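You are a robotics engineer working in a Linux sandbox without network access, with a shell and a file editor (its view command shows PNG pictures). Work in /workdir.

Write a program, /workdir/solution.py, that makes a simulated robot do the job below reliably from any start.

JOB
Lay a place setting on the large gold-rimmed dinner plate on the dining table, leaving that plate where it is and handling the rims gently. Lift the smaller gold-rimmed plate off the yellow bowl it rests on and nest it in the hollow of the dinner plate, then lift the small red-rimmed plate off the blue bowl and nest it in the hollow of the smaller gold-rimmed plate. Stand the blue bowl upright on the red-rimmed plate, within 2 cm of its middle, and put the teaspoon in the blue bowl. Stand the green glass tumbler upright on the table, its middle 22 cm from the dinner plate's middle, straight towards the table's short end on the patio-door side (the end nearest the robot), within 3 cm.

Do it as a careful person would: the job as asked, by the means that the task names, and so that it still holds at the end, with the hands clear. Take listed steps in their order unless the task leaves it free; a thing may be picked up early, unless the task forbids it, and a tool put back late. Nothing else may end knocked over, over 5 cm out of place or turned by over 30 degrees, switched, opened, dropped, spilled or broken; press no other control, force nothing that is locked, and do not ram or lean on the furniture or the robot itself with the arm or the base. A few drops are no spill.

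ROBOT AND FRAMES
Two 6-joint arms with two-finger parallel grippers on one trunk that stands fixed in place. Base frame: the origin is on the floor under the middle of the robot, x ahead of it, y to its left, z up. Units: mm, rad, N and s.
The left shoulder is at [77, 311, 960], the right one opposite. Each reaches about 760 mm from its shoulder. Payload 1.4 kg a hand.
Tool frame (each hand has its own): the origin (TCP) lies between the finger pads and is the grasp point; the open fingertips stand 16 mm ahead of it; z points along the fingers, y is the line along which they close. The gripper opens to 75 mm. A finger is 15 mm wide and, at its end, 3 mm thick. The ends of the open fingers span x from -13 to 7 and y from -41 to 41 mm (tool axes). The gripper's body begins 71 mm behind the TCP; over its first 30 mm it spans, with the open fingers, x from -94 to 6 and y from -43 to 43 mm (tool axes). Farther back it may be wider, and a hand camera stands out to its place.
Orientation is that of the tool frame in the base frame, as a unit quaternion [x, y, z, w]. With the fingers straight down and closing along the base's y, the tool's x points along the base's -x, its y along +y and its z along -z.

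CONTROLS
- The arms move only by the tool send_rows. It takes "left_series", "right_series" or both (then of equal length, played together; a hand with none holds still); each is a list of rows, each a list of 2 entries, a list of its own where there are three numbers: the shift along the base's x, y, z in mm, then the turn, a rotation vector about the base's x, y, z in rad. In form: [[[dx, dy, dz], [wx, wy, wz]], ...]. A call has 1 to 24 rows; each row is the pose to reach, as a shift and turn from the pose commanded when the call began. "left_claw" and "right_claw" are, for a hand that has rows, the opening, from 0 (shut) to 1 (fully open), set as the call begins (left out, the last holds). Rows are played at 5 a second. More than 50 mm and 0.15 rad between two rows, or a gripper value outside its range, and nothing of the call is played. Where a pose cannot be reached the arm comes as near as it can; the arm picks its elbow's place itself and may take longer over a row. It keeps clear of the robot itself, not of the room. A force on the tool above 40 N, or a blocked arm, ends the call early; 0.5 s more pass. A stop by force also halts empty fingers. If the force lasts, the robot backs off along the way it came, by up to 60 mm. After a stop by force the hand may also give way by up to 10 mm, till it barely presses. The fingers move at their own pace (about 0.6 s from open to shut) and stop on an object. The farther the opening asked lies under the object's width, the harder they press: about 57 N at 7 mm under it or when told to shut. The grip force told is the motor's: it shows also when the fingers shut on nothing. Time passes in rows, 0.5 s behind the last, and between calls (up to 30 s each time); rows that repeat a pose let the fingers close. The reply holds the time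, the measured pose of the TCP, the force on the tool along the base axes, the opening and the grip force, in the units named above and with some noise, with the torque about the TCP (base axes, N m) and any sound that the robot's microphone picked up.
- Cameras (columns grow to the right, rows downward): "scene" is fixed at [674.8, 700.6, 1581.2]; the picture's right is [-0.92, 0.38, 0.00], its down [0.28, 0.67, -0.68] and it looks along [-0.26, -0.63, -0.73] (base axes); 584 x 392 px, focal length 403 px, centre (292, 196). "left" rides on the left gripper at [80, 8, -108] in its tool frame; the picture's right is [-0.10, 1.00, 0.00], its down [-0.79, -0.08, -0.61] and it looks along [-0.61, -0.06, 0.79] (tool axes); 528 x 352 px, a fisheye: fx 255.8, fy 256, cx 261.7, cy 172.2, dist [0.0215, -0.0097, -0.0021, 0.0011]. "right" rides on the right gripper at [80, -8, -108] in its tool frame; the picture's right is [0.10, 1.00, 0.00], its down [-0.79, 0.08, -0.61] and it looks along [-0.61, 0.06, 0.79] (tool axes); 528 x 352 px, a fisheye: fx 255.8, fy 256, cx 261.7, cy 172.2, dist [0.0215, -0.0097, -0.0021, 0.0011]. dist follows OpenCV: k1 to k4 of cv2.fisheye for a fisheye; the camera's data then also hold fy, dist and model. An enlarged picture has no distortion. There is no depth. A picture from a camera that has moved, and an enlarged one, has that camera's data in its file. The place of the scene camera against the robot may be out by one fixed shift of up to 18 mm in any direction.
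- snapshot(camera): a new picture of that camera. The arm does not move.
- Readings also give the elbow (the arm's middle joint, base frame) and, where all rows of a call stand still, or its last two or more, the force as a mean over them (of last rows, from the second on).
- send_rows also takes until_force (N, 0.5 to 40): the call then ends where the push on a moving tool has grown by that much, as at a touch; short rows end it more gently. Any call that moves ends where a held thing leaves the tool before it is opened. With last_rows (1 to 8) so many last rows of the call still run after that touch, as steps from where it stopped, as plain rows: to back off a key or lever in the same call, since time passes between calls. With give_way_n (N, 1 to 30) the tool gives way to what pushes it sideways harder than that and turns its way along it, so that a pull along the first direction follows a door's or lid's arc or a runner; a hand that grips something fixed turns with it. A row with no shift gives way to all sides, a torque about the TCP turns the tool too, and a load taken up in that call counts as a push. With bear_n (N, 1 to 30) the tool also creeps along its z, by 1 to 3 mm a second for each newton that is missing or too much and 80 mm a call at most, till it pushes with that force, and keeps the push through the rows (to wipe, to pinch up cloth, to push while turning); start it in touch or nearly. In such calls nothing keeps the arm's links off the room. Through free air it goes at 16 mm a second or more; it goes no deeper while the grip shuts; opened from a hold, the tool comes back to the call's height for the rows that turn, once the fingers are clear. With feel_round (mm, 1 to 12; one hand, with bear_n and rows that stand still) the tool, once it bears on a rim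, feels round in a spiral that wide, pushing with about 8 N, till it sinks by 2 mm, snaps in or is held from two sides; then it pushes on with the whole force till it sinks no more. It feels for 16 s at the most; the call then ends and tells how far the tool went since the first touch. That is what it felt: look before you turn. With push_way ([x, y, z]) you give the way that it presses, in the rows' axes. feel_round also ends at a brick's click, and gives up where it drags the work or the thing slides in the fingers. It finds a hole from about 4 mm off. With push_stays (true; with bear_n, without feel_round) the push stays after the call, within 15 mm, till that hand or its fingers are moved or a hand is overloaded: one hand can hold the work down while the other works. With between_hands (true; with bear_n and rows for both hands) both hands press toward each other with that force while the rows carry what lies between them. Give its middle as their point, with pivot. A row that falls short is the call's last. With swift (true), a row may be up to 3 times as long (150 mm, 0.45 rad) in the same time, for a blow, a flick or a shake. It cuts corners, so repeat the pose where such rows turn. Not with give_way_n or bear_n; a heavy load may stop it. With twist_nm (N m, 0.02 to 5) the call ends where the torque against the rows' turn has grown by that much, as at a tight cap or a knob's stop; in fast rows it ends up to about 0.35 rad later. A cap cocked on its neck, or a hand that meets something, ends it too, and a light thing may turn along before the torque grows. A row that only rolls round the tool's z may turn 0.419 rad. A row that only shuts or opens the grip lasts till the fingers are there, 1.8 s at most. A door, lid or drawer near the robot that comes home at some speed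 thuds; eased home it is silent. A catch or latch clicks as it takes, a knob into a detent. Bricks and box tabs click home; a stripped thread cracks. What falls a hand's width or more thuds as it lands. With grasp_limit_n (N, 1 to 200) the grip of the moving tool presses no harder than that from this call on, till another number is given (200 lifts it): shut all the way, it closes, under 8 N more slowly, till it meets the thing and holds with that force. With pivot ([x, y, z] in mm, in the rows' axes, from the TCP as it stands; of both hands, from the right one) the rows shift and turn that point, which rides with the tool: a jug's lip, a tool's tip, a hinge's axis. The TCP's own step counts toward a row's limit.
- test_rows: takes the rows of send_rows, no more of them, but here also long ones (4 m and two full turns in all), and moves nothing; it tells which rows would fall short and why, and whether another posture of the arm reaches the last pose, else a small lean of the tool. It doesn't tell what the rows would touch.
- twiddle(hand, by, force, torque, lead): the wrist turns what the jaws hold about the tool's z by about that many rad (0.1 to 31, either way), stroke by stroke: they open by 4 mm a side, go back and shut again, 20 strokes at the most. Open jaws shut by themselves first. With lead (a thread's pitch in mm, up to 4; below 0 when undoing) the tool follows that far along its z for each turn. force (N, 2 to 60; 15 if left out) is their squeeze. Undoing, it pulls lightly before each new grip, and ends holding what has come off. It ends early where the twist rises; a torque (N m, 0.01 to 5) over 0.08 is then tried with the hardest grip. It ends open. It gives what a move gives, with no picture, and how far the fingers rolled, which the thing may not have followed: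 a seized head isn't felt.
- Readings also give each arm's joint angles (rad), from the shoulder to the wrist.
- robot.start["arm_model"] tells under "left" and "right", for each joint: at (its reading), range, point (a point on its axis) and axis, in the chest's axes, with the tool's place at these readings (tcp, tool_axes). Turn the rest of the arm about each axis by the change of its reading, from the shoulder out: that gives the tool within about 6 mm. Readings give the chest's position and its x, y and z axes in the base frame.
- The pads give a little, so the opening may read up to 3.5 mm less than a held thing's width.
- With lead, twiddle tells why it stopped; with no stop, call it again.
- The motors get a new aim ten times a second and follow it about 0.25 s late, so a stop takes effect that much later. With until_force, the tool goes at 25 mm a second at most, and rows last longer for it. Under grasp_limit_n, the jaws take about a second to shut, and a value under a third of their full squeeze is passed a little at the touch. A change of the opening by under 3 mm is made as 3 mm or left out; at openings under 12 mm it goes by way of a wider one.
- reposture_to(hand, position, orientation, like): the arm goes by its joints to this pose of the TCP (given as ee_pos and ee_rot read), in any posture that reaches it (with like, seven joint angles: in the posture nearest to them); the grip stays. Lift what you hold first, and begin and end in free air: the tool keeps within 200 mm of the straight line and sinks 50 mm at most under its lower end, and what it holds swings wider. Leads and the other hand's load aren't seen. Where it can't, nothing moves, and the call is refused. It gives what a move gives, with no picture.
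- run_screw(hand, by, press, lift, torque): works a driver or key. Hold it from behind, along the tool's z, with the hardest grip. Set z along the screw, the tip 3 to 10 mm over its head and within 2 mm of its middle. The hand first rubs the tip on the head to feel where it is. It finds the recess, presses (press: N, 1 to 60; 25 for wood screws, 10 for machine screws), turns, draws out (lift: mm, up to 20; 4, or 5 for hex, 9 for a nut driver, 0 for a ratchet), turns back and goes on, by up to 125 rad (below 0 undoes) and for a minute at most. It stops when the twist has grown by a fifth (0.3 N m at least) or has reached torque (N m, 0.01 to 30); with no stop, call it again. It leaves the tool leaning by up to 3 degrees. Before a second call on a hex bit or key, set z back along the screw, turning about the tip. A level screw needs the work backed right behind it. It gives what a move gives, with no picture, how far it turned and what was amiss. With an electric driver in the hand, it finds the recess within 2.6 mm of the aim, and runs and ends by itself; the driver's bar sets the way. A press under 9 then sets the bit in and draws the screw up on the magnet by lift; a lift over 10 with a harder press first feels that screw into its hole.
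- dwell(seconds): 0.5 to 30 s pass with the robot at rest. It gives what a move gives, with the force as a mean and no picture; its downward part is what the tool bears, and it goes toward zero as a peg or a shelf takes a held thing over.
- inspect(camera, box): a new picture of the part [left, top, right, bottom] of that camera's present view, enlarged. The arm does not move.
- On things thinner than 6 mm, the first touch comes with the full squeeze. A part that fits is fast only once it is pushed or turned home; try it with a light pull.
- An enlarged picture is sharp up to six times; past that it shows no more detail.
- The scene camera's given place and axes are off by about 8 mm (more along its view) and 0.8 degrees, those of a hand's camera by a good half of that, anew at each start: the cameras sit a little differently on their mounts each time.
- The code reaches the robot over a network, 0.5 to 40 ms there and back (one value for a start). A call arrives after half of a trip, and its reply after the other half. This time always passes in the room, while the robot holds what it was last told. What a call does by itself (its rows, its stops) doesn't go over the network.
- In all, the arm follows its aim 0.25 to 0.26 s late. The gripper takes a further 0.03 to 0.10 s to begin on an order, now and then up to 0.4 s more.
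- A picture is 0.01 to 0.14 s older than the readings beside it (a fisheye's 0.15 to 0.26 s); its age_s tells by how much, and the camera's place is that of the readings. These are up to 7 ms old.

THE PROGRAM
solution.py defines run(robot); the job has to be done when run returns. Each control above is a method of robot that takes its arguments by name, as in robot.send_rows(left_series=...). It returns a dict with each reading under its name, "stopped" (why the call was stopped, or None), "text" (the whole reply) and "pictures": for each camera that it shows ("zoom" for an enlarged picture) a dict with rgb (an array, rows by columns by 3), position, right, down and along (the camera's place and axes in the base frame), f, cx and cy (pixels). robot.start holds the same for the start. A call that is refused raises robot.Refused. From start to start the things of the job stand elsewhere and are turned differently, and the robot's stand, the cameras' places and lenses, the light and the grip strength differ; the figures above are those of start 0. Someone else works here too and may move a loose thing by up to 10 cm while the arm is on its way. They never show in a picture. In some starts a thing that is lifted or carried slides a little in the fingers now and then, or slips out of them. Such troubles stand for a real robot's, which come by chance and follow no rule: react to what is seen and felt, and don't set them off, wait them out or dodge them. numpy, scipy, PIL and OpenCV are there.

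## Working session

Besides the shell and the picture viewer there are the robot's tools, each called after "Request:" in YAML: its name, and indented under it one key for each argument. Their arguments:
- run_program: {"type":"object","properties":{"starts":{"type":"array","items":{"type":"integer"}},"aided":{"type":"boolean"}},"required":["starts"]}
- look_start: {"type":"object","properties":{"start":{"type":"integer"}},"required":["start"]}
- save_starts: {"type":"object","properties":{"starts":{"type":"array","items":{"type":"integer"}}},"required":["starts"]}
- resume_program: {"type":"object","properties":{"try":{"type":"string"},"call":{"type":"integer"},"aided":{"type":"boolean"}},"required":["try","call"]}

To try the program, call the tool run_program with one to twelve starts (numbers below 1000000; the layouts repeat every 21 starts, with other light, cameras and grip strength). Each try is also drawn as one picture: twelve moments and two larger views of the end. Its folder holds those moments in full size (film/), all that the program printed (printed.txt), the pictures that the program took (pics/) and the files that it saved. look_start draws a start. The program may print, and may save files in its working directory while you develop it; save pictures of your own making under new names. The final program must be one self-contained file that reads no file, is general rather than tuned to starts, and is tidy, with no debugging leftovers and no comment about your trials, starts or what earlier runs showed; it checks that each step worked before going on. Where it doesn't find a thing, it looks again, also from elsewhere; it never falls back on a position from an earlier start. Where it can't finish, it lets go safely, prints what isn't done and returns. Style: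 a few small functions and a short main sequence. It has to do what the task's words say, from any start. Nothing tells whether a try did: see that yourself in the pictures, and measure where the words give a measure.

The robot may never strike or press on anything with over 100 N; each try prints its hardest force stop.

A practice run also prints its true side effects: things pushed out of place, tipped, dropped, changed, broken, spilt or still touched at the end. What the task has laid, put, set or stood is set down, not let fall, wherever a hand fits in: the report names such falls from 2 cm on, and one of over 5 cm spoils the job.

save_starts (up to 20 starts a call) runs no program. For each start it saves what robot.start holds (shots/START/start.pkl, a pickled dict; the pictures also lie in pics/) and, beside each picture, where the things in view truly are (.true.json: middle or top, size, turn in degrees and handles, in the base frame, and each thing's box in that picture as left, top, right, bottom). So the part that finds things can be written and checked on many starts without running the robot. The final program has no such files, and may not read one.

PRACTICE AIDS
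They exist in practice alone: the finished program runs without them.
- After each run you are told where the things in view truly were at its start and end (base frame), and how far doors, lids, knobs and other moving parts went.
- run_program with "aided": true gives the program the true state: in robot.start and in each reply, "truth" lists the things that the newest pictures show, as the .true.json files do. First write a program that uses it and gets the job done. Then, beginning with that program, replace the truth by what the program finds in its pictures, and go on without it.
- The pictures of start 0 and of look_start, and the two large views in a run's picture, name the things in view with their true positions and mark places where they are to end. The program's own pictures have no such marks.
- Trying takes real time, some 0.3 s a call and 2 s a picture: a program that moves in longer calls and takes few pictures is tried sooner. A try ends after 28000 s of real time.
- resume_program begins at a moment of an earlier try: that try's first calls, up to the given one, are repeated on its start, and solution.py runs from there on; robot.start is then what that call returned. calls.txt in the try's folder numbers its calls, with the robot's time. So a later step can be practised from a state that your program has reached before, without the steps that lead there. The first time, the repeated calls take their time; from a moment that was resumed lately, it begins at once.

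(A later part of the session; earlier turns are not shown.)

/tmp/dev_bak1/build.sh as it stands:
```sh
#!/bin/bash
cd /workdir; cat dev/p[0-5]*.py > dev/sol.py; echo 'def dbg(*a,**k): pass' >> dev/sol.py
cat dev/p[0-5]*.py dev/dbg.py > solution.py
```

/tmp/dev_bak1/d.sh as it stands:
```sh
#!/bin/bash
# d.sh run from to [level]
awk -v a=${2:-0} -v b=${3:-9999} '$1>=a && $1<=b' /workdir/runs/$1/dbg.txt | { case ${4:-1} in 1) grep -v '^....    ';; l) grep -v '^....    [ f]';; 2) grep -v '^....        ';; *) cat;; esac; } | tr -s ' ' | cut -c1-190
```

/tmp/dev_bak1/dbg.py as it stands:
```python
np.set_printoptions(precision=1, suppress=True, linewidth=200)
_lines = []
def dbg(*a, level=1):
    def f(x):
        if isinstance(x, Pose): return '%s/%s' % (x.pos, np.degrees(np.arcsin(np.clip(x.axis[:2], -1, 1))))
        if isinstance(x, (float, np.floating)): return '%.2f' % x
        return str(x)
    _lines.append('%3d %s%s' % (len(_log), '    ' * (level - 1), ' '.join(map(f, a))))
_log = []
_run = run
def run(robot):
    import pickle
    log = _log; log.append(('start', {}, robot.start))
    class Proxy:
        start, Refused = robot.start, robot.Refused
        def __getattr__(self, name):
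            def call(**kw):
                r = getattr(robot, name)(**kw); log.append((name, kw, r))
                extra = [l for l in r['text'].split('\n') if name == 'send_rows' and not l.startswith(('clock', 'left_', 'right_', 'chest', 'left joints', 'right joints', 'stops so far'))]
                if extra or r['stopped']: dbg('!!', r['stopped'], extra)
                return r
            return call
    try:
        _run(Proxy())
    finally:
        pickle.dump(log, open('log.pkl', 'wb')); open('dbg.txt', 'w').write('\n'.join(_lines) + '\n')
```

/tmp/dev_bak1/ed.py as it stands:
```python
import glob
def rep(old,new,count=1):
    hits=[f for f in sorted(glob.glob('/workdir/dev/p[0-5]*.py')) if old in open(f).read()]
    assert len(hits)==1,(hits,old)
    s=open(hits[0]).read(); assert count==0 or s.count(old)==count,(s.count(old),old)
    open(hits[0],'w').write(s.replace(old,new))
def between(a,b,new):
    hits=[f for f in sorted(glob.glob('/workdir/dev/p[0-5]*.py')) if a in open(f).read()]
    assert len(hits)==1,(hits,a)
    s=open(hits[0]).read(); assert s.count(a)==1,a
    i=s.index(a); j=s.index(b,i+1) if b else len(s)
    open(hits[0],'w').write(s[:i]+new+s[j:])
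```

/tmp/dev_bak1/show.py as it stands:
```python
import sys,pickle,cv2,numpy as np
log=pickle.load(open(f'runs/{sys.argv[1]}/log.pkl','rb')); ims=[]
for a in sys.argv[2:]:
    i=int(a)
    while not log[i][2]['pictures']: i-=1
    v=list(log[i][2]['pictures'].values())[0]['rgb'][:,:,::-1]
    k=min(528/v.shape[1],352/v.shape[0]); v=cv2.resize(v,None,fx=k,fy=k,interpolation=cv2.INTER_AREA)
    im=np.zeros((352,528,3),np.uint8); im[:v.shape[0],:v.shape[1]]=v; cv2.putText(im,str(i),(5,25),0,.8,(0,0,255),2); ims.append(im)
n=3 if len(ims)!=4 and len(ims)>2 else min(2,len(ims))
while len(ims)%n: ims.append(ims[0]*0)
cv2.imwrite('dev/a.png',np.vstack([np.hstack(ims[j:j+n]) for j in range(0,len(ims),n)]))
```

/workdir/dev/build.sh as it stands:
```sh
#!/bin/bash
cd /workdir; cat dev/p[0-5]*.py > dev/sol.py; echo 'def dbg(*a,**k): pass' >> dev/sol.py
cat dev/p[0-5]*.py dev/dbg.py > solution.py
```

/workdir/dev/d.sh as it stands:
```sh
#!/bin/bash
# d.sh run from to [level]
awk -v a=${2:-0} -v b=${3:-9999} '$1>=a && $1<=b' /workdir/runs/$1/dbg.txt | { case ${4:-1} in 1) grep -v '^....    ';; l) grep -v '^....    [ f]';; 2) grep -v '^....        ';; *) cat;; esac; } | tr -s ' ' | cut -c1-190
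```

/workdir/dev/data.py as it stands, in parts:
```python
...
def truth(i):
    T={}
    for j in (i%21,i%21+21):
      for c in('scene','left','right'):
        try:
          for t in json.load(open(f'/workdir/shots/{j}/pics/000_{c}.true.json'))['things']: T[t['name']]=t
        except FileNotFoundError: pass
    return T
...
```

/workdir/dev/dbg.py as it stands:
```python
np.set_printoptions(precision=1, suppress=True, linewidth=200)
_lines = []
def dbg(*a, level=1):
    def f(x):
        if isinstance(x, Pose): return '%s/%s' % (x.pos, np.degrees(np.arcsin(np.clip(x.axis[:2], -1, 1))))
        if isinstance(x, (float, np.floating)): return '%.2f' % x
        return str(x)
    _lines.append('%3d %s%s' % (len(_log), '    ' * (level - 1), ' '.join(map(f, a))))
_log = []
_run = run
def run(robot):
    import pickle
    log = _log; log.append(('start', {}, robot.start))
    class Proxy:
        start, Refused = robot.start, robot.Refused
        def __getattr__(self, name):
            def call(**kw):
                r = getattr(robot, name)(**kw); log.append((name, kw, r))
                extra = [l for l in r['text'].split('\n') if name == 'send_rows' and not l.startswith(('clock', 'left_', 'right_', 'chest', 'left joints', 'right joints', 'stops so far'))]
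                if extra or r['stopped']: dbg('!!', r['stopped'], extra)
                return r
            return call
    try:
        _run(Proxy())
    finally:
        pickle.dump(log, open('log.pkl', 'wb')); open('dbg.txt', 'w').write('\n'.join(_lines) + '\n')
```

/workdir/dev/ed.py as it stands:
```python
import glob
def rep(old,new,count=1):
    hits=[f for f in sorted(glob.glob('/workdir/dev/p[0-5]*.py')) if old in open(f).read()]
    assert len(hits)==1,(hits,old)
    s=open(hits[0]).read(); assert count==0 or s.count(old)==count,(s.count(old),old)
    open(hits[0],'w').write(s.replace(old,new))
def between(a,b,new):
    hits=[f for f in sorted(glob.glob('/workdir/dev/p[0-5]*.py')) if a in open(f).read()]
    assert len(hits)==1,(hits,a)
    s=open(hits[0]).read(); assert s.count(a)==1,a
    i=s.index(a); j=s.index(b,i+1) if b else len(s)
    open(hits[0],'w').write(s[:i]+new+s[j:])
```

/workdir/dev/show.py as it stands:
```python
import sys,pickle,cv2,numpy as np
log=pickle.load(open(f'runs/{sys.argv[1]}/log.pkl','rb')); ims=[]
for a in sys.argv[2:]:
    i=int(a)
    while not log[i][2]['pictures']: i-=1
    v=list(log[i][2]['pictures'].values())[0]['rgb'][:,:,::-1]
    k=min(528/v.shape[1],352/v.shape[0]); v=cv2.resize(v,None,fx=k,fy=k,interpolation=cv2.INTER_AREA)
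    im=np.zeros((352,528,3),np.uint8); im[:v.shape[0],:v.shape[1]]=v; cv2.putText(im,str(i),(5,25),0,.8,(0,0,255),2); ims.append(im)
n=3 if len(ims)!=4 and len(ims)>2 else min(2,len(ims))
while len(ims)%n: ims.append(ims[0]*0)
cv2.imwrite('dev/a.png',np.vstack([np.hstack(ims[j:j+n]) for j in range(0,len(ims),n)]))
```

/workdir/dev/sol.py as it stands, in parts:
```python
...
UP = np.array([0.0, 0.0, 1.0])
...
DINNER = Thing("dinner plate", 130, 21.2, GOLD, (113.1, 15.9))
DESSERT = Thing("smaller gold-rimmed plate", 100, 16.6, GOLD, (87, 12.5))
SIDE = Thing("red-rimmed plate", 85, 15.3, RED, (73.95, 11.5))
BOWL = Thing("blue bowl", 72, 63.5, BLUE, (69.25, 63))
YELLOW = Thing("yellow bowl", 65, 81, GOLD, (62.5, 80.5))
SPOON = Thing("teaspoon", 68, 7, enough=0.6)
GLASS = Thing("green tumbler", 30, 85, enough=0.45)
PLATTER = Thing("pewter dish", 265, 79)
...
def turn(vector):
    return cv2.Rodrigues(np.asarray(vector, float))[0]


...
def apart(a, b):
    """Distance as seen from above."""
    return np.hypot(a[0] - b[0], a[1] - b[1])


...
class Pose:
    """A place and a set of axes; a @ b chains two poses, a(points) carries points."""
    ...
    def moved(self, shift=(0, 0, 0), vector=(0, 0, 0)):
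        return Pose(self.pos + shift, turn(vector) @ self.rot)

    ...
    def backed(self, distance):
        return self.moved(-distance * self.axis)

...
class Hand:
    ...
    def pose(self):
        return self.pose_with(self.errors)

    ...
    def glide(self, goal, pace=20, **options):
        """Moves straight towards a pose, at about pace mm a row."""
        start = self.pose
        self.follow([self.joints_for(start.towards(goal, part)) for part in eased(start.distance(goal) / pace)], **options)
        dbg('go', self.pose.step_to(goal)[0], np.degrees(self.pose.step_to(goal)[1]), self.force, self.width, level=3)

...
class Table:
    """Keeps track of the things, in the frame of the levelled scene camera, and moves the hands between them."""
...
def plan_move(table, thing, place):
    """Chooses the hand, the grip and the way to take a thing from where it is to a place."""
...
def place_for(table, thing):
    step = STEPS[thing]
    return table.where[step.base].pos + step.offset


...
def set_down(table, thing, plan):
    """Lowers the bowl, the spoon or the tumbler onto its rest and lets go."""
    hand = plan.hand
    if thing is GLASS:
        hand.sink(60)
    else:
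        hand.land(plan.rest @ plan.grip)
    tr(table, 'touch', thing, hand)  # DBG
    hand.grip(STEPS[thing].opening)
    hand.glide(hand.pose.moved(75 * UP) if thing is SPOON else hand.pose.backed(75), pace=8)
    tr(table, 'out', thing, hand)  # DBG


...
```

```bash
cd /workdir; mkdir -p bak/v022; cp dev/p[0-5]*.py bak/v022; bash dev/d.sh 022_start125 0 400 2 | grep "teaspoon\|PLAN\|spoon tip" | sed 's/ 770. *\]\/\[0. 0.\]//; s/find teaspoon//' | tr '\n' ';' | cut -c1-3800; echo; echo;  bash dev/d.sh 022_start122 0 400 2 | grep "teaspoon\|spoon tip\|learn" | sed 's/ 770. *\]\/\[0. 0.\]//; s/find teaspoon//' | tail -n +9| tr '\n' ';' | cut -c1-3000
```

```text
 58 PLAN smaller gold-rimmed plate left 10.04 [(20, 18), (0, 18)] 900.90;101 PLAN red-rimmed plate right 8.33 [(40, 18), (20, 18)] 896.91;141 PLAN blue bowl right 5.01 [(9, 72), (10, 72)] 832.64;181  [420.8 205.8 0.78;182  [420.7 204.7 0.87;184 PLAN teaspoon left 160.51 [(-116, 90), (-67, 37)] 897.36;189  [420.2 204. 0.77;191  [458.9 245.9 0.49;192  [527.3 60.8 0.44;193  [602.7 38.4 0.45;199 at spoon tip [427.2 217.2 770.9] pitch 89.87 w 10.30 F [ 0.6 -0.4 4.7];201 shut spoon tip [427.5 218. 771.2] pitch 89.79 w 7.80 F [ 0.1 -1.5 1.5];202 lift spoon tip [426.6 216.4 895. ] pitch 89.70 w 7.80 F [-2.9 1. -3.8];206 over spoon tip [600. -97.3 872.9] pitch 37.98 w 7.80 F [ 7.9 -4. 0.4];211 low spoon tip [602.8 -99.2 842.2] pitch 36.26 w 7.80 F [ 1.1 -1.7 0.1];216 touch spoon tip [ 606.4 -101.8 832.6] pitch 34.52 w 7.90 F [0.1 0.3 4. ];218 out spoon tip [599.5 -98.1 865.2] pitch 38.31 w 27.80 F [ 2.8 -1.3 -3.9];239 PLAN green tumbler right 5.43 [(0, 70), (0, 70)] 799.75;284 PLAN blue bowl right 5.01 [(40, 72), (40, 72)] 832.64;326 PLAN blue bowl right 5.01 [(10, 72), (10, 72)] 832.64;


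 41 learn left miss [ 7.1 -3.8 1.2] [-0.4 -0.5] seen 0.84 sd [1.2 0.8 0.9] chi 2.71; 75 learn right miss [-1. 1. 0.6] [-0.4 -0.5] seen 0.93 sd [1.1 0.7 0.8] chi 0.64;110 learn right miss [-0.3 -0.7 2.3] [ 0.9 -0.5] seen 0.69 sd [1.2 1.4 1.1] chi 2.15;139  [ 198.1 -399.2 0.50;140  [ 200.7 -442.2 0.40;141  [ 659.5 -298.2 0.47;142  [ 633.7 -295.6 0.47;143  [ 490.6 -284.5 0.41;144  [ 535.7 -287.4 0.40;145  [663.7 385.1 0.48;146  [629.3 417.1 0.51;147  [363.4 110.2 0.46;148  [407. 121.8 0.48;149  [ 659.7 -297.2 0.47;150  [ 633.8 -294.9 0.50;151  [ 525.1 -457.7 0.45;152  [ 538. -457.8 0.48;153  [622.9 404.3 0.49;154  [632.9 417.3 0.54;155  [221.9 177.2 0.38;156  [222.1 175.4 0.34;158  [666.3 292.4 0.42;160  [652.6 53.5 0.48;162  [307.1 296.8 0.45;164  [307.4 300. 0.66;166  [309. 298.8 0.76;169 PLAN teaspoon left 75.92 [(-2, 70), (-64, 69)] 899.29;171  [311.9 297.6 0.73;171 learn left miss [-2.9 1.1 -0. ] [-0. -0.] seen 0.73 sd [63.6 5.6 73.5] chi 0.27;174  [358.8 378.3 0.40;175  [457.6 150.6 0.50;176  [474.9 254.7 0.41;182 at spoon tip [324.7 299.3 772.1] pitch 69.39 w 10.60 F [-3.7 -0.2 4.8];184 shut spoon tip [325.1 299.7 772.6] pitch 69.27 w 0.00 F [ 0.8 -0.8 4.3];184 SETBACK the teaspoon is not in the fingers;195  [355.4 378.3 0.40;196  [460.5 149.6 0.51;197  [458.8 147.5 0.49;198  [217.7 25.8 0.47;199  [219.4 25.8 0.35;200  [426.9 -57.9 0.44;201  [476.1 -43.5 0.42;202  [217.8 23. 0.45;203  [219.5 30. 0.34;204  [670.1 381.7 0.47;205  [633.4 401.2 0.48;206  [372.5 113.8 0.46;207  [455.8 148.9 0.46;208  [ 659.5 -297.8 0.47;209  [ 633.7 -295.2 0.49;210  [ 519.8 -461.9 0.46;211  [ 555.3 -457.8 0.49;212  [622.9 404.3 0.50;213  [633.5 417.1 0.52;214  [223.2 178.3 0.38;215  [222.1 174.4 0.33;217  [642.7 17.1 0.46;219  [640.9 62.8 0.47;221  [361.5 380.2 0.60;223  [362.3 377.9 0.76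;226 PLAN teaspoon left 41.89 [(-5, 50), (-40, 75)] 897.61;229  [367.7 376.6 0.69;229 learn left miss [-5.4 1.3 0. ] [-0. -0.] seen 0.69 sd [96. 11.8 51.7] chi 0.36;231  [293.1 378.2 0.47;232  [258.9 383.5 0.49;233  [262.4 438.7 0.45;238 at spoon tip [375.7 377.3 771.6] pitch 49.12 w 8.60 F [-2.6 -0.3 1.9];240 shut spoon tip [377.9 377.3 772.3] pitch 48.65 w 8.10 F [0.8 0.7 2.5];241 lift spoon tip [374.9 376.1 900.4] pitch 50.11 w 8.10 F [ 1. 0.3 -2.7];243 over spoon tip [510.2 51.3 892.2] pitch 74.74 w 8.10 F [-7.6 4.4 -2.2];245 learn left miss [ 1.9 -4.4 2. ] [-1.3 -0.1] seen 0.82 sd [0.9 0.9 0.8] chi 2.08;246 low spoon tip [510.1 49.8 845.9] pitch 74.54 w 8.10 F [ 0.2 -0.4 2.1];248 touch spoon tip [511.1 50.7 825.7] pitch 74.54 w 8.10 F [-1.2 2.2 1.8];250 out spoon tip [510.5 51.7 894.8] pitch 74.86 w 28.10 F [-8.1 4.9 -2.7];265 learn right miss [-1.3 2.8 -0.8] [ 0. -0.] seen 0.61 sd [ 80.8 4.6 112.5] chi 0.56;
```

```bash
cd /workdir; bash dev/d.sh 022_start125 128 400 2 | grep "RESULT\|find red\|PLAN"; python3 dev/show.py 022_start125 177 276 278 320
```

```text
133 find red-rimmed plate [601.3 -78.4 778.3]/[-0. -0.] 1.00
134 RESULT red-rimmed plate [ 3.6 0.9 -0.1] 0.02
140 find red-rimmed plate [601.3 -78.3 778.3]/[ 0. -0.] 1.00
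141 PLAN blue bowl right 5.01 [(9, 72), (10, 72)] 832.64
156 find red-rimmed plate [601.3 -78.3 778.2]/[ 0. -0.] 0.59
172 find red-rimmed plate [601.2 -78.5 779. ]/[-0.2 -0.2] 0.55
173 find red-rimmed plate [600.7 -79.3 780. ]/[-0.1 0.1] 0.56
174 find red-rimmed plate [601.2 -78.5 779.1]/[-0.2 -0.2] 0.55
174 RESULT blue bowl [-2.2 -0.8 -2.5] 0.11
184 PLAN teaspoon left 160.51 [(-116, 90), (-67, 37)] 897.36
239 PLAN green tumbler right 5.43 [(0, 70), (0, 70)] 799.75
273 RESULT green tumbler [1.6 0.6 0.1] 0.01
275 find red-rimmed plate [594.1 -74.3 781. ]/[ 0.4 -0.4] 0.55
276 find red-rimmed plate [592.4 -76. 785.4]/[ 0.7 -0.9] 0.55
277 find red-rimmed plate [594.6 -73.7 779.8]/[ 0.3 -0.4] 0.55
277 RESULT blue bowl [-21.6 11.3 -2.1] 0.11
281 find red-rimmed plate [595. -73.4 778.7]/[ 0.1 -0.1] 0.55
282 find red-rimmed plate [592.8 -75.6 784.2]/[ 0.5 -0.7] 0.55
283 find red-rimmed plate [594.3 -74. 780.4]/[ 0.3 -0.4] 0.55
284 PLAN blue bowl right 5.01 [(40, 72), (40, 72)] 832.64
300 find red-rimmed plate [595.1 -74.1 780. ]/[-0.2 -0.2] 0.38
301 find red-rimmed plate [593.9 -75.6 784.1]/[-0.3 -0.8] 0.38
302 find red-rimmed plate [594.2 -75.6 784.5]/[-0.8 -0.9] 0.38
321 find red-rimmed plate [598.8 -73.9 778.6]/[ 0.1 -0.1] 0.57
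321 RESULT blue bowl [-11.3 15.5 -2.4] 0.05
325 find red-rimmed plate [598.8 -73.9 778.8]/[ 0.1 -0.2] 0.57
326 PLAN blue bowl right 5.01 [(10, 72), (10, 72)] 832.64
342 find red-rimmed plate [597.4 -73.1 778. ]/[0.1 0. ] 0.57
356 find red-rimmed plate [597.5 -73.2 778.4]/[-0.1 -0.1] 0.56
356 RESULT blue bowl [ 2.1 1.8 -2.5] 0.13
360 RESULT green tumbler [ 1.2 0.9 -0.4] 0.03
```

View /workdir/dev/a.png

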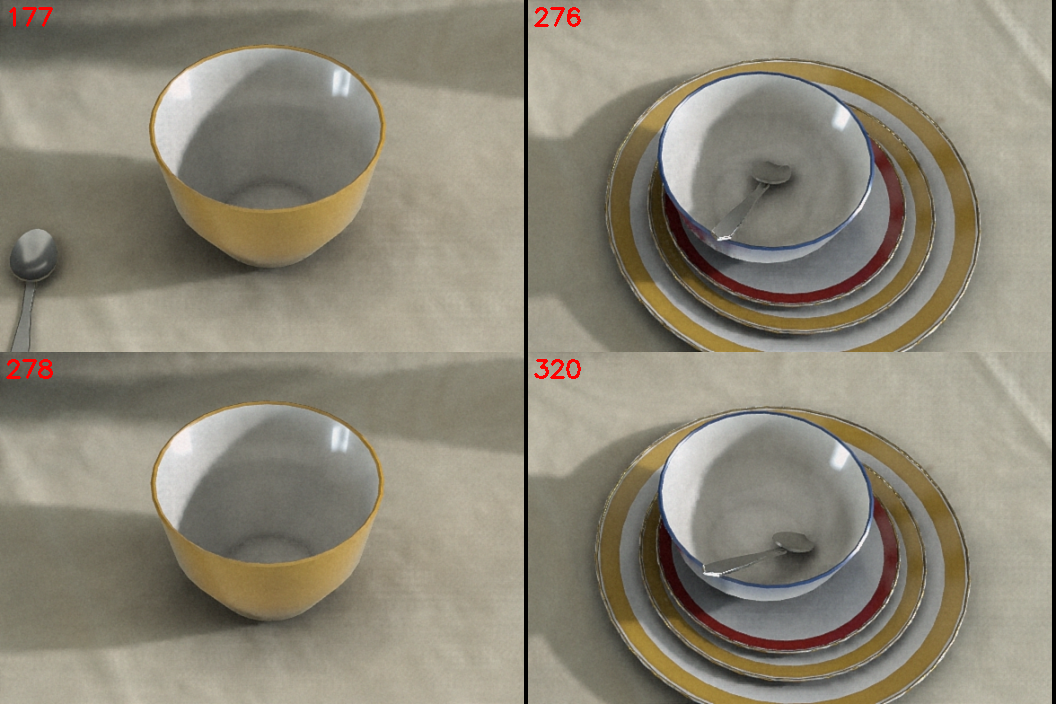

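```bash
cd /workdir; bash dev/d.sh 022_start125 202 226 3; bash dev/d.sh 022_start125 284 321 2 | grep -v "find red"
```

```text
202 go [0.2 1. 2.3] [-0.2 -0.2 0.4] [-2.9 1. -3.8] 7.80
202 lift spoon tip [426.6 216.4 895. ] pitch 89.70 w 7.80 F [-2.9 1. -3.8]
203 go [ 4.3 -2.9 11.4] [-1. -1.8 -0.1] [ 1.3 -0.7 -0.5] 7.80
204 go [ -7. 3.8 -22. ] [1.7 2.7 0.1] [ 3.8 -2. 1.5] 7.80
205 go [ 6.9 -4.2 14.4] [-1.2 -1.8 -0.2] [-12.2 7.6 -1.1] 7.80
206 go [ 1.8 -0.6 15.4] [-0.9 -1.7 -0.1] [ 7.9 -4. 0.4] 7.80
206 over spoon tip [600. -97.3 872.9] pitch 37.98 w 7.80 F [ 7.9 -4. 0.4]
207 find blue bowl [598.5 -80.1 781.5]/[0.2 0.1] 0.74
208 find blue bowl [600.5 -76.1 770.8]/[ 1.2 -0.9] 0.65
208 learn left miss [-2. -4. 10.7] [-0.9 -1.1] seen 0.65 sd [0.8 1.3 0.8] chi 4.07
208 errors [-25.9 6.6 2.6] [-0.1 -1.1 -0.3 -4.2 0.2 -3.3]
209 go [-1.2 -1.1 -5.7] [ 0.3 0.8 -0.1] [-10. 4.9 -0.4] 7.80
210 go [-0.8 2.5 -8.3] [ 0.6 0.9 -0. ] [-6.3 3.8 -0.1] 7.80
211 go [-0.9 1. 0.5] [ 0.3 -0. 0.3] [ 1.1 -1.7 0.1] 7.80
211 low spoon tip [602.8 -99.2 842.2] pitch 36.26 w 7.80 F [ 1.1 -1.7 0.1]
212 go [ -3.7 3. -12.5] [0.8 1.3 0.4] [-6. 1.3 1.8] 7.80
213 go [ -4.9 4.3 -12. ] [1.1 1.8 0.4] [-0.6 0.1 4.2] 7.80
214 go [-5.8 4.1 -9.9] [1.2 2.1 0.1] [-10.5 6.4 4.3] 7.90
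215 go [-5.6 3. -9.8] [1.1 1.8 0.2] [-2.2 -0.6 3.8] 7.90
216 go [ -4.1 3.5 -14.6] [1.3 2.1 0.2] [0.1 0.3 4. ] 7.90
216 touch spoon tip [ 606.4 -101.8 832.6] pitch 34.52 w 7.90 F [0.1 0.3 4. ]
218 go [ 5.4 -4.5 37.3] [-2.2 -3.5 -0.5] [ 2.8 -1.3 -3.9] 27.80
218 out spoon tip [599.5 -98.1 865.2] pitch 38.31 w 27.80 F [ 2.8 -1.3 -3.9]
224 find blue bowl [579.7 -67.2 780.6]/[0.1 0. ] 0.86
226 find green tumbler [ 330.2 -277.8 768.4]/[0. 0.] 0.29
284 find blue bowl [579.5 -67.2 780.8]/[ 0.2 -0. ] 0.87
284 PLAN blue bowl right 5.01 [(40, 72), (40, 72)] 832.64
289 find blue bowl [580.7 -64.6 781.7]/[ 0.3 -0.8] 0.69
289 learn right miss [-1.2 -2.5 -0.9] [-0.7 -0.1] seen 0.69 sd [1.5 0.9 1.1] chi 1.13
292 find blue bowl None 0
293 find blue bowl [ 549.6 -102.9 834.9]/[3.8 3.6] 0.10
294 at blue tip [ 533.4 -102.7 828.7] pitch 71.22 w 36.00 F [-0.5 -0.4 2.1]
296 shut blue tip [544.1 -89.5 844. ] pitch 66.31 w 17.20 F [-2. -0.9 2.4]
297 lift blue tip [ 530.3 -102.8 877.9] pitch 71.45 w 2.30 F [-7.4 -2.7 -2.3]
298 find blue bowl None 0
299 over blue tip [ 551.3 -110.9 878.8] pitch 70.98 w 2.30 F [-7.4 -0.3 -1.4]
303 find blue bowl [606.6 -69.9 830.3]/[-5. 2.2] 0.07
307 low blue tip [ 558. -108.5 871.1] pitch 68.38 w 2.40 F [ 0.2 1.2 10.8]
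308 find blue bowl [605.5 -86.1 780.8]/[ 34.9 -31.3] 0.07
313 touch blue tip [ 564. -106.6 868.1] pitch 66.32 w 2.50 F [-4.4 0.9 12.3]
315 out blue tip [ 537.1 -128.6 919. ] pitch 68.70 w 36.50 F [-2. 0.1 -2.7]
320 find blue bowl [590. -62.8 780.2]/[ 0. -0.] 0.87
321 RESULT blue bowl [-11.3 15.5 -2.4] 0.05
```

```bash
cd /workdir; python3 - <<'E'
import pickle,numpy as np
np.set_printoptions(precision=2,suppress=True,linewidth=200)
log=pickle.load(open('runs/022_start125/log.pkl','rb'))
for i in list(range(202,206))+list(range(210,222)):
    n,kw,r=log[i]
    if n=='send_rows': print(i,r['left_ee_pos'],r['left_gripper_width'],r['left_wrist_force'],r['left_joint angles'], len(kw.get('left_series',[])),np.array(kw.get('left_series',[[0]*6])).reshape(-1,6)[-1])
print(np.array(log[218][1]['left_series']).reshape(-1,6)[:10])
print(log[0][2]['arm_model']['left']['range'])
E
grep -h "PLAN tea" runs/02[012]*/dbg.txt runs/01[689]*/dbg.txt | awk '{print int($5)}' | sort -n | tr '\n' ' '; python3 dev/show.py 022_start125 207 223
```

```text
202 [605.0, -81.7, 869.6] 7.8 [1.3, -0.7, -0.5] [0.545, 1.239, 0.0, 0.506, 0.682, 1.075, -1.134] 19 [ 170.37 -305.21  -35.78   -0.87   -0.27    0.23]
203 [617.2, -89.1, 901.9] 7.8 [3.8, -2.0, 1.5] [0.545, 1.218, 0.0, 0.473, 0.644, 1.075, -1.134] 2 [ 4.88 -3.11 21.7  -0.02 -0.05 -0.01]
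204 [602.3, -80.3, 866.7] 7.8 [-12.2, 7.6, -1.1] [0.546, 1.21, 0.0, 0.574, 0.648, 1.08, -1.134] 3 [-10.22   7.61 -32.25   0.05   0.07   0.01]
205 [607.5, -84.0, 865.6] 7.8 [7.9, -4.0, 0.4] [0.546, 1.281, 0.0, 0.44, 0.705, 1.073, -1.134] 2 [ 7.47 -3.87 12.17 -0.03 -0.03 -0.01]
210 [612.8, -83.3, 823.3] 7.8 [1.1, -1.7, 0.1] [0.541, 1.283, 0.0, 0.613, 0.51, 1.079, -1.133] 2 [ 0.87  4.3  -6.07  0.01  0.01 -0.01]
211 [615.7, -85.3, 815.9] 7.8 [-6.0, 1.3, 1.8] [0.543, 1.288, 0.0, 0.648, 0.45, 1.08, -1.14] 6 [ -1.48   0.18 -24.57   0.01   0.     0.01]
212 [616.9, -86.6, 815.3] 7.8 [-0.6, 0.1, 4.2] [0.543, 1.288, 0.0, 0.653, 0.433, 1.082, -1.138] 5 [-4.42  2.03 -9.72  0.01  0.02  0.01]
213 [617.9, -86.4, 813.1] 7.9 [-10.5, 6.4, 4.3] [0.543, 1.288, 0.0, 0.667, 0.414, 1.084, -1.136] 5 [ -6.05   5.99 -10.46   0.02   0.03   0.01]
214 [617.6, -85.3, 813.1] 7.9 [-2.2, -0.6, 3.8] [0.541, 1.286, 0.0, 0.668, 0.417, 1.082, -1.136] 5 [-4.86  4.93 -6.81  0.02  0.03  0.  ]
215 [616.1, -85.8, 812.8] 7.9 [0.1, 0.3, 4.0] [0.543, 1.272, 0.0, 0.702, 0.393, 1.084, -1.133] 10 [ 1.21 -5.12  1.86 -0.01 -0.02 -0.01]
216 [615.0, -86.9, 808.6] 27.8 [-3.3, 2.3, 1.3] [0.546, 1.286, 0.0, 0.684, 0.403, 1.086, -1.127] 4 [13.07 -9.86 27.84 -0.05 -0.08 -0.01]
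217 [609.9, -82.6, 847.3] 27.8 [2.8, -1.3, -3.9] [0.546, 1.381, 0.0, 0.295, 0.768, 1.091, -1.124] 11 [ 3.47 -3.88 76.64 -0.   -0.    0.  ]
218 [592.6, 98.9, 912.1] 74.8 [-11.8, 3.0, -3.7] [0.316, 0.911, 0.0, 0.833, 0.901, 1.232, -0.801] 22 [-18.09 186.66  45.08   0.09   0.36   0.56]
219 [425.9, 297.7, 991.5] 74.8 [5.1, -1.3, 1.4] [-0.014, 0.253, 0.0, 1.484, 1.117, 1.442, -0.326] 21 [-175.25  200.7    68.26    0.06    0.35    0.84]
220 [269.4, 349.8, 992.5] 74.8 [4.1, 0.6, 2.4] [-0.225, -0.166, 0.0, 1.913, 1.265, 1.576, -0.021] 21 [-156.99   50.98   -0.85    0.05    0.18    0.54]
221 [148.6, 488.5, 992.0] 74.8 [-0.4, -3.6, -2.0] [-1.122, -0.185, 0.0, 1.93, 1.276, 1.58, -0.014] 13 [-115.7   141.52    1.14    0.     -0.01    0.89]
[[ -3.83  14.41 -26.9    0.04   0.07   0.03]
 [ -2.71  20.26 -24.31   0.04   0.08   0.05]
 [ -1.69  26.21 -21.69   0.04   0.09   0.07]
 [ -0.78  32.28 -19.03   0.05   0.1    0.09]
 [  0.03  38.51 -16.31   0.05   0.11   0.1 ]
 [  0.72  44.93 -13.52   0.05   0.12   0.12]
 [  1.29  51.55 -10.65   0.06   0.13   0.14]
 [  1.73  58.42  -7.69   0.06   0.14   0.17]
 [  2.02  65.56  -4.64   0.06   0.16   0.19]
 [  2.15  72.98  -1.47   0.06   0.17   0.21]]
[[-2.58309, 3.01942], [-1.53589, 2.05949], [0.0, 0.0], [0.03491, 3.05433], [-1.53589, 1.53589], [0.03491, 3.10669], [-2.05949, 2.05949]]
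10 13 14 14 15 15 16 16 16 16 17 17 18 19 20 20 20 20 20 20 21 22 22 23 27 27 28 28 29 30 31 34 34 36 36 36 38 41 41 41 46 48 50 51 51 52 53 54 56 56 56 56 57 61 61 61 62 65 65 69 75 75 82 82 84 85 85 85 87 99 101 119 120 160 179 179 185 207 226 
```

```bash
cd /workdir/dev; cat data.py | head -30; ls ../shots | head -30 | tr '\n' ' '; ls ../shots/0 ../shots/0/pics; python3 -c "
import json;print(json.load(open('../shots/0/pics/000_scene.true.json')))" | cut -c1-600
```

```text
import sys; sys.path.insert(0,'/workdir/dev')
from sol import *
import pickle,json,time,glob
np.set_printoptions(precision=1,suppress=True,linewidth=200)
def truth(i):
    T={}
    for j in (i%21,i%21+21):
      for c in('scene','left','right'):
        try:
          for t in json.load(open(f'/workdir/shots/{j}/pics/000_{c}.true.json'))['things']: T[t['name']]=t
        except FileNotFoundError: pass
    return T
def grid(ims,n,path='/workdir/dev/a.png'):
    ims=[np.clip(np.nan_to_num(i),0,255).astype(np.uint8) for i in ims]
    ims=[i[:,:,::-1] if i.ndim==3 else cv2.cvtColor(i,cv2.COLOR_GRAY2BGR) for i in ims]
    while len(ims)%n: ims.append(ims[0]*0)
    cv2.imwrite(path,np.vstack([np.hstack(ims[j:j+n]) for j in range(0,len(ims),n)]))
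0 1 10 11 12 13 14 15 16 17 18 19 2 20 21 22 23 24 25 26 27 28 29 3 30 31 32 33 34 35 ../shots/0:
pics
start.pkl

../shots/0/pics:
000_left.json
000_left.png
000_left.true.json
000_right.json
000_right.png
000_right.true.json
000_scene.json
000_scene.png
000_scene.true.json
{'time_s': 0.0, 'things': [{'name': 'gold rimmed dessert plate', 'centre': [530.0, 320.0, 859.0], 'size': [200.0, 200.0, 17.0], 'yaw': -180.0, 'tilt': 0, 'foot_top_z': [851.0, 867.0], 'box': [234, 252, 335, 343]}, {'name': 'gold rimmed dinner plate', 'centre': [614.0, 19.0, 781.0], 'size': [260.0, 260.0, 21.0], 'yaw': 180.0, 'tilt': 0, 'foot_top_z': [770.0, 791.0], 'box': [158, 185, 262, 265]}, {'name': 'holiday side plate', 'centre': [530.0, -209.0, 834.0], 'size': [170.0, 170.0, 15.0], 'yaw': -180.0, 'tilt': 0, 'foot_top_z': [826.0, 842.0], 'box': [187, 126, 247, 165]}, {'name': 'blue cereal
```

```bash
cd /workdir/dev; cat > t31.py <<'E'
# spoon plans on the real layouts, with the spoon moved at random (i>=21)
from data import *
class Fake:
    start=pickle.load(open(f'/workdir/shots/0/start.pkl','rb'))
def layout(i):
    T=truth(i); c=lambda k:[t for n,t in T.items() if k in n][0]; P=lambda k,z=770:np.r_[c(k)['centre'][:2],z]
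    g=np.random.default_rng(i); Y=P('dessert'); D=P('dinner')
    W={YELLOW:Y,PLATTER:Y+[-10,430,0],DINNER:D,DESSERT:D+4.3*UP,SIDE:D+8.6*UP,BOWL:D+11*UP,GLASS:P('tumbler')}
    while 1:
        a=g.uniform(0,6.283); s=P('spoon')+(i>20)*g.uniform(60,100)*np.array([np.cos(a),np.sin(a),0]); R=turn(np.radians(c('spoon')['yaw']+(i>20)*g.uniform(-12,12))*UP)
        pts=Pose(s,R)(np.linspace([-68,0,0],[68,0,0],9))
        if i<21 or all(min(apart(p,D)-140,apart(p,Y)-75,apart(p,W[GLASS])-40,apart(p,W[PLATTER])-275,p[0]-Y[0]+280)>0 for p in pts): break
    W={t:Pose(p) for t,p in W.items()}; W[SPOON]=Pose(s,R); return W
def one(i):
    tb=Table(Fake); tb.where=layout(i); place=place_for(tb,SPOON)
    try: p=plan_move(tb,SPOON,place); return f'{i}:{int(p.cost)}{p.hand.side[0]}'
    except Setback: return f'{i}:NONE{tb.where[SPOON].pos[:2]}'
if __name__=='__main__':
    import multiprocessing as mp
    with mp.Pool() as P: print(*P.map(one,eval(sys.argv[1])))
E
time python3 t31.py 'range(126)'
```

```text
0:83l 1:37l 2:49l 3:27l 4:81l 5:22l 6:19l 7:50l 8:57l 9:33l 10:50l 11:21l 12:52l 13:37l 14:43l 15:50l 16:16l 17:68l 18:18l 19:38l 20:87l 21:64r 22:53l 23:73l 24:30l 25:81l 26:17l 27:16l 28:56l 29:50l 30:26l 31:42l 32:41l 33:48l 34:38l 35:42l 36:38l 37:21l 38:43l 39:24l 40:26l 41:87r 42:82l 43:34l 44:54l 45:38l 46:81l 47:190l 48:24l 49:52l 50:43l 51:38l 52:22r 53:118l 54:53l 55:37l 56:37l 57:16l 58:24l 59:44l 60:26l 61:25l 62:74l 63:83l 64:53l 65:78l 66:26l 67:78r 68:24l 69:21l 70:50l 71:42l 72:34l 73:90l 74:31l 75:57l 76:37l 77:42l 78:69l 79:55l 80:68l 81:19l 82:45l 83:87l 84:58r 85:53l 86:49l 87:25l 88:81l 89:21l 90:16l 91:50l 92:28l 93:49l 94:49l 95:31l 96:49l 97:39l 98:49l 99:67l 100:36l 101:43l 102:21l 103:45l 104:87r 105:107l 106:54l 107:58l 108:39l 109:81l 110:24l 111:22l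 112:79l 113:24l 114:36l 115:19r 116:56l 117:55l 118:18l 119:55l 120:37l 121:41l 122:43l 123:18l 124:33l 125:88r
real	1m43.422s
user	3m23.325s
sys	0m0.152s
```

```bash
cd /workdir; grep "PLAN tea" runs/02[012]*/dbg.txt runs/01[689]*/dbg.txt | awk '$5>80' | sed 's/runs.//; s/.dbg.txt//' | cut -c1-110; grep "PLAN [^t]" runs/02[012]*/dbg.txt runs/01[89]*/dbg.txt | sed 's/runs.//; s/.dbg.txt//' | awk '{for(i=1;i<=NF;i++) if($i=="left"||$i=="right") if($(i+1)>45) print}' | cut -c1-120
```

```text
020_start105:149 PLAN teaspoon left 85.18 [(-21, 50), (-45, 59)] 898.43
020_start105:178 PLAN teaspoon left 85.01 [(-21, 50), (-45, 59)] 898.43
020_start105:206 PLAN teaspoon left 84.96 [(-21, 50), (-45, 59)] 898.35
021_start109:143 PLAN teaspoon left 82.53 [(-68, 50), (-15, 59)] 898.62
022_start120:182 PLAN teaspoon left 101.02 [(24, 80), (-100, 70)] 896.76
022_start125:184 PLAN teaspoon left 160.51 [(-116, 90), (-67, 37)] 897.36
022_start126:158 PLAN teaspoon left 87.96 [(-19, 50), (-45, 59)] 899.47
022_start126:171 PLAN teaspoon left 85.99 [(-36, 50), (-15, 59)] 899.60
022_start130:144 PLAN teaspoon left 82.91 [(-68, 50), (-25, 59)] 899.47
018_start88:163 PLAN teaspoon right 119.78 [(112, 80), (90, 41)] 913.15
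018_start88:180 PLAN teaspoon left 120.46 [(-57, 70), (-13, 51)] 936.52
018_start93:171 PLAN teaspoon left 99.55 [(-59, 90), (-50, 51)] 933.20
019_start104:173 PLAN teaspoon right 226.30 [(65, 50), (26, 64)] 884.74
019_start84:194 PLAN teaspoon left 207.57 [(-20, 60), (-56, 53)] 881.46
019_start88:171 PLAN teaspoon right 185.35 [(112, 80), (95, 54)] 881.73
019_start93:169 PLAN teaspoon left 179.67 [(-59, 80), (-25, 54)] 902.07
019_start93:201 PLAN teaspoon left 179.68 [(-59, 80), (-25, 54)] 901.98
018_start93:125 PLAN blue bowl right 54.43 [(19, 72), (20, 72)] 812.74
019_start104:131 PLAN blue bowl right 91.16 [(-20, 72), (-20, 56)] 842.32
019_start84:149 PLAN blue bowl right 91.17 [(-1, 72), (0, 56)] 842.27
019_start88:129 PLAN blue bowl right 91.16 [(-31, 72), (-30, 56)] 842.20
019_start93:127 PLAN blue bowl right 91.17 [(9, 72), (10, 56)] 842.65
```

```bash
cd /workdir/dev; python3 - <<'E'
from ed import *
rep('''    hand.glide(hand.pose.moved(75 * UP) if thing is SPOON else hand.pose.backed(75), pace=8)
''','''    hand.glide(hand.pose.backed(55).moved(35 * UP), pace=8)
''')
E
bash build.sh
```

```text
(no output)
```

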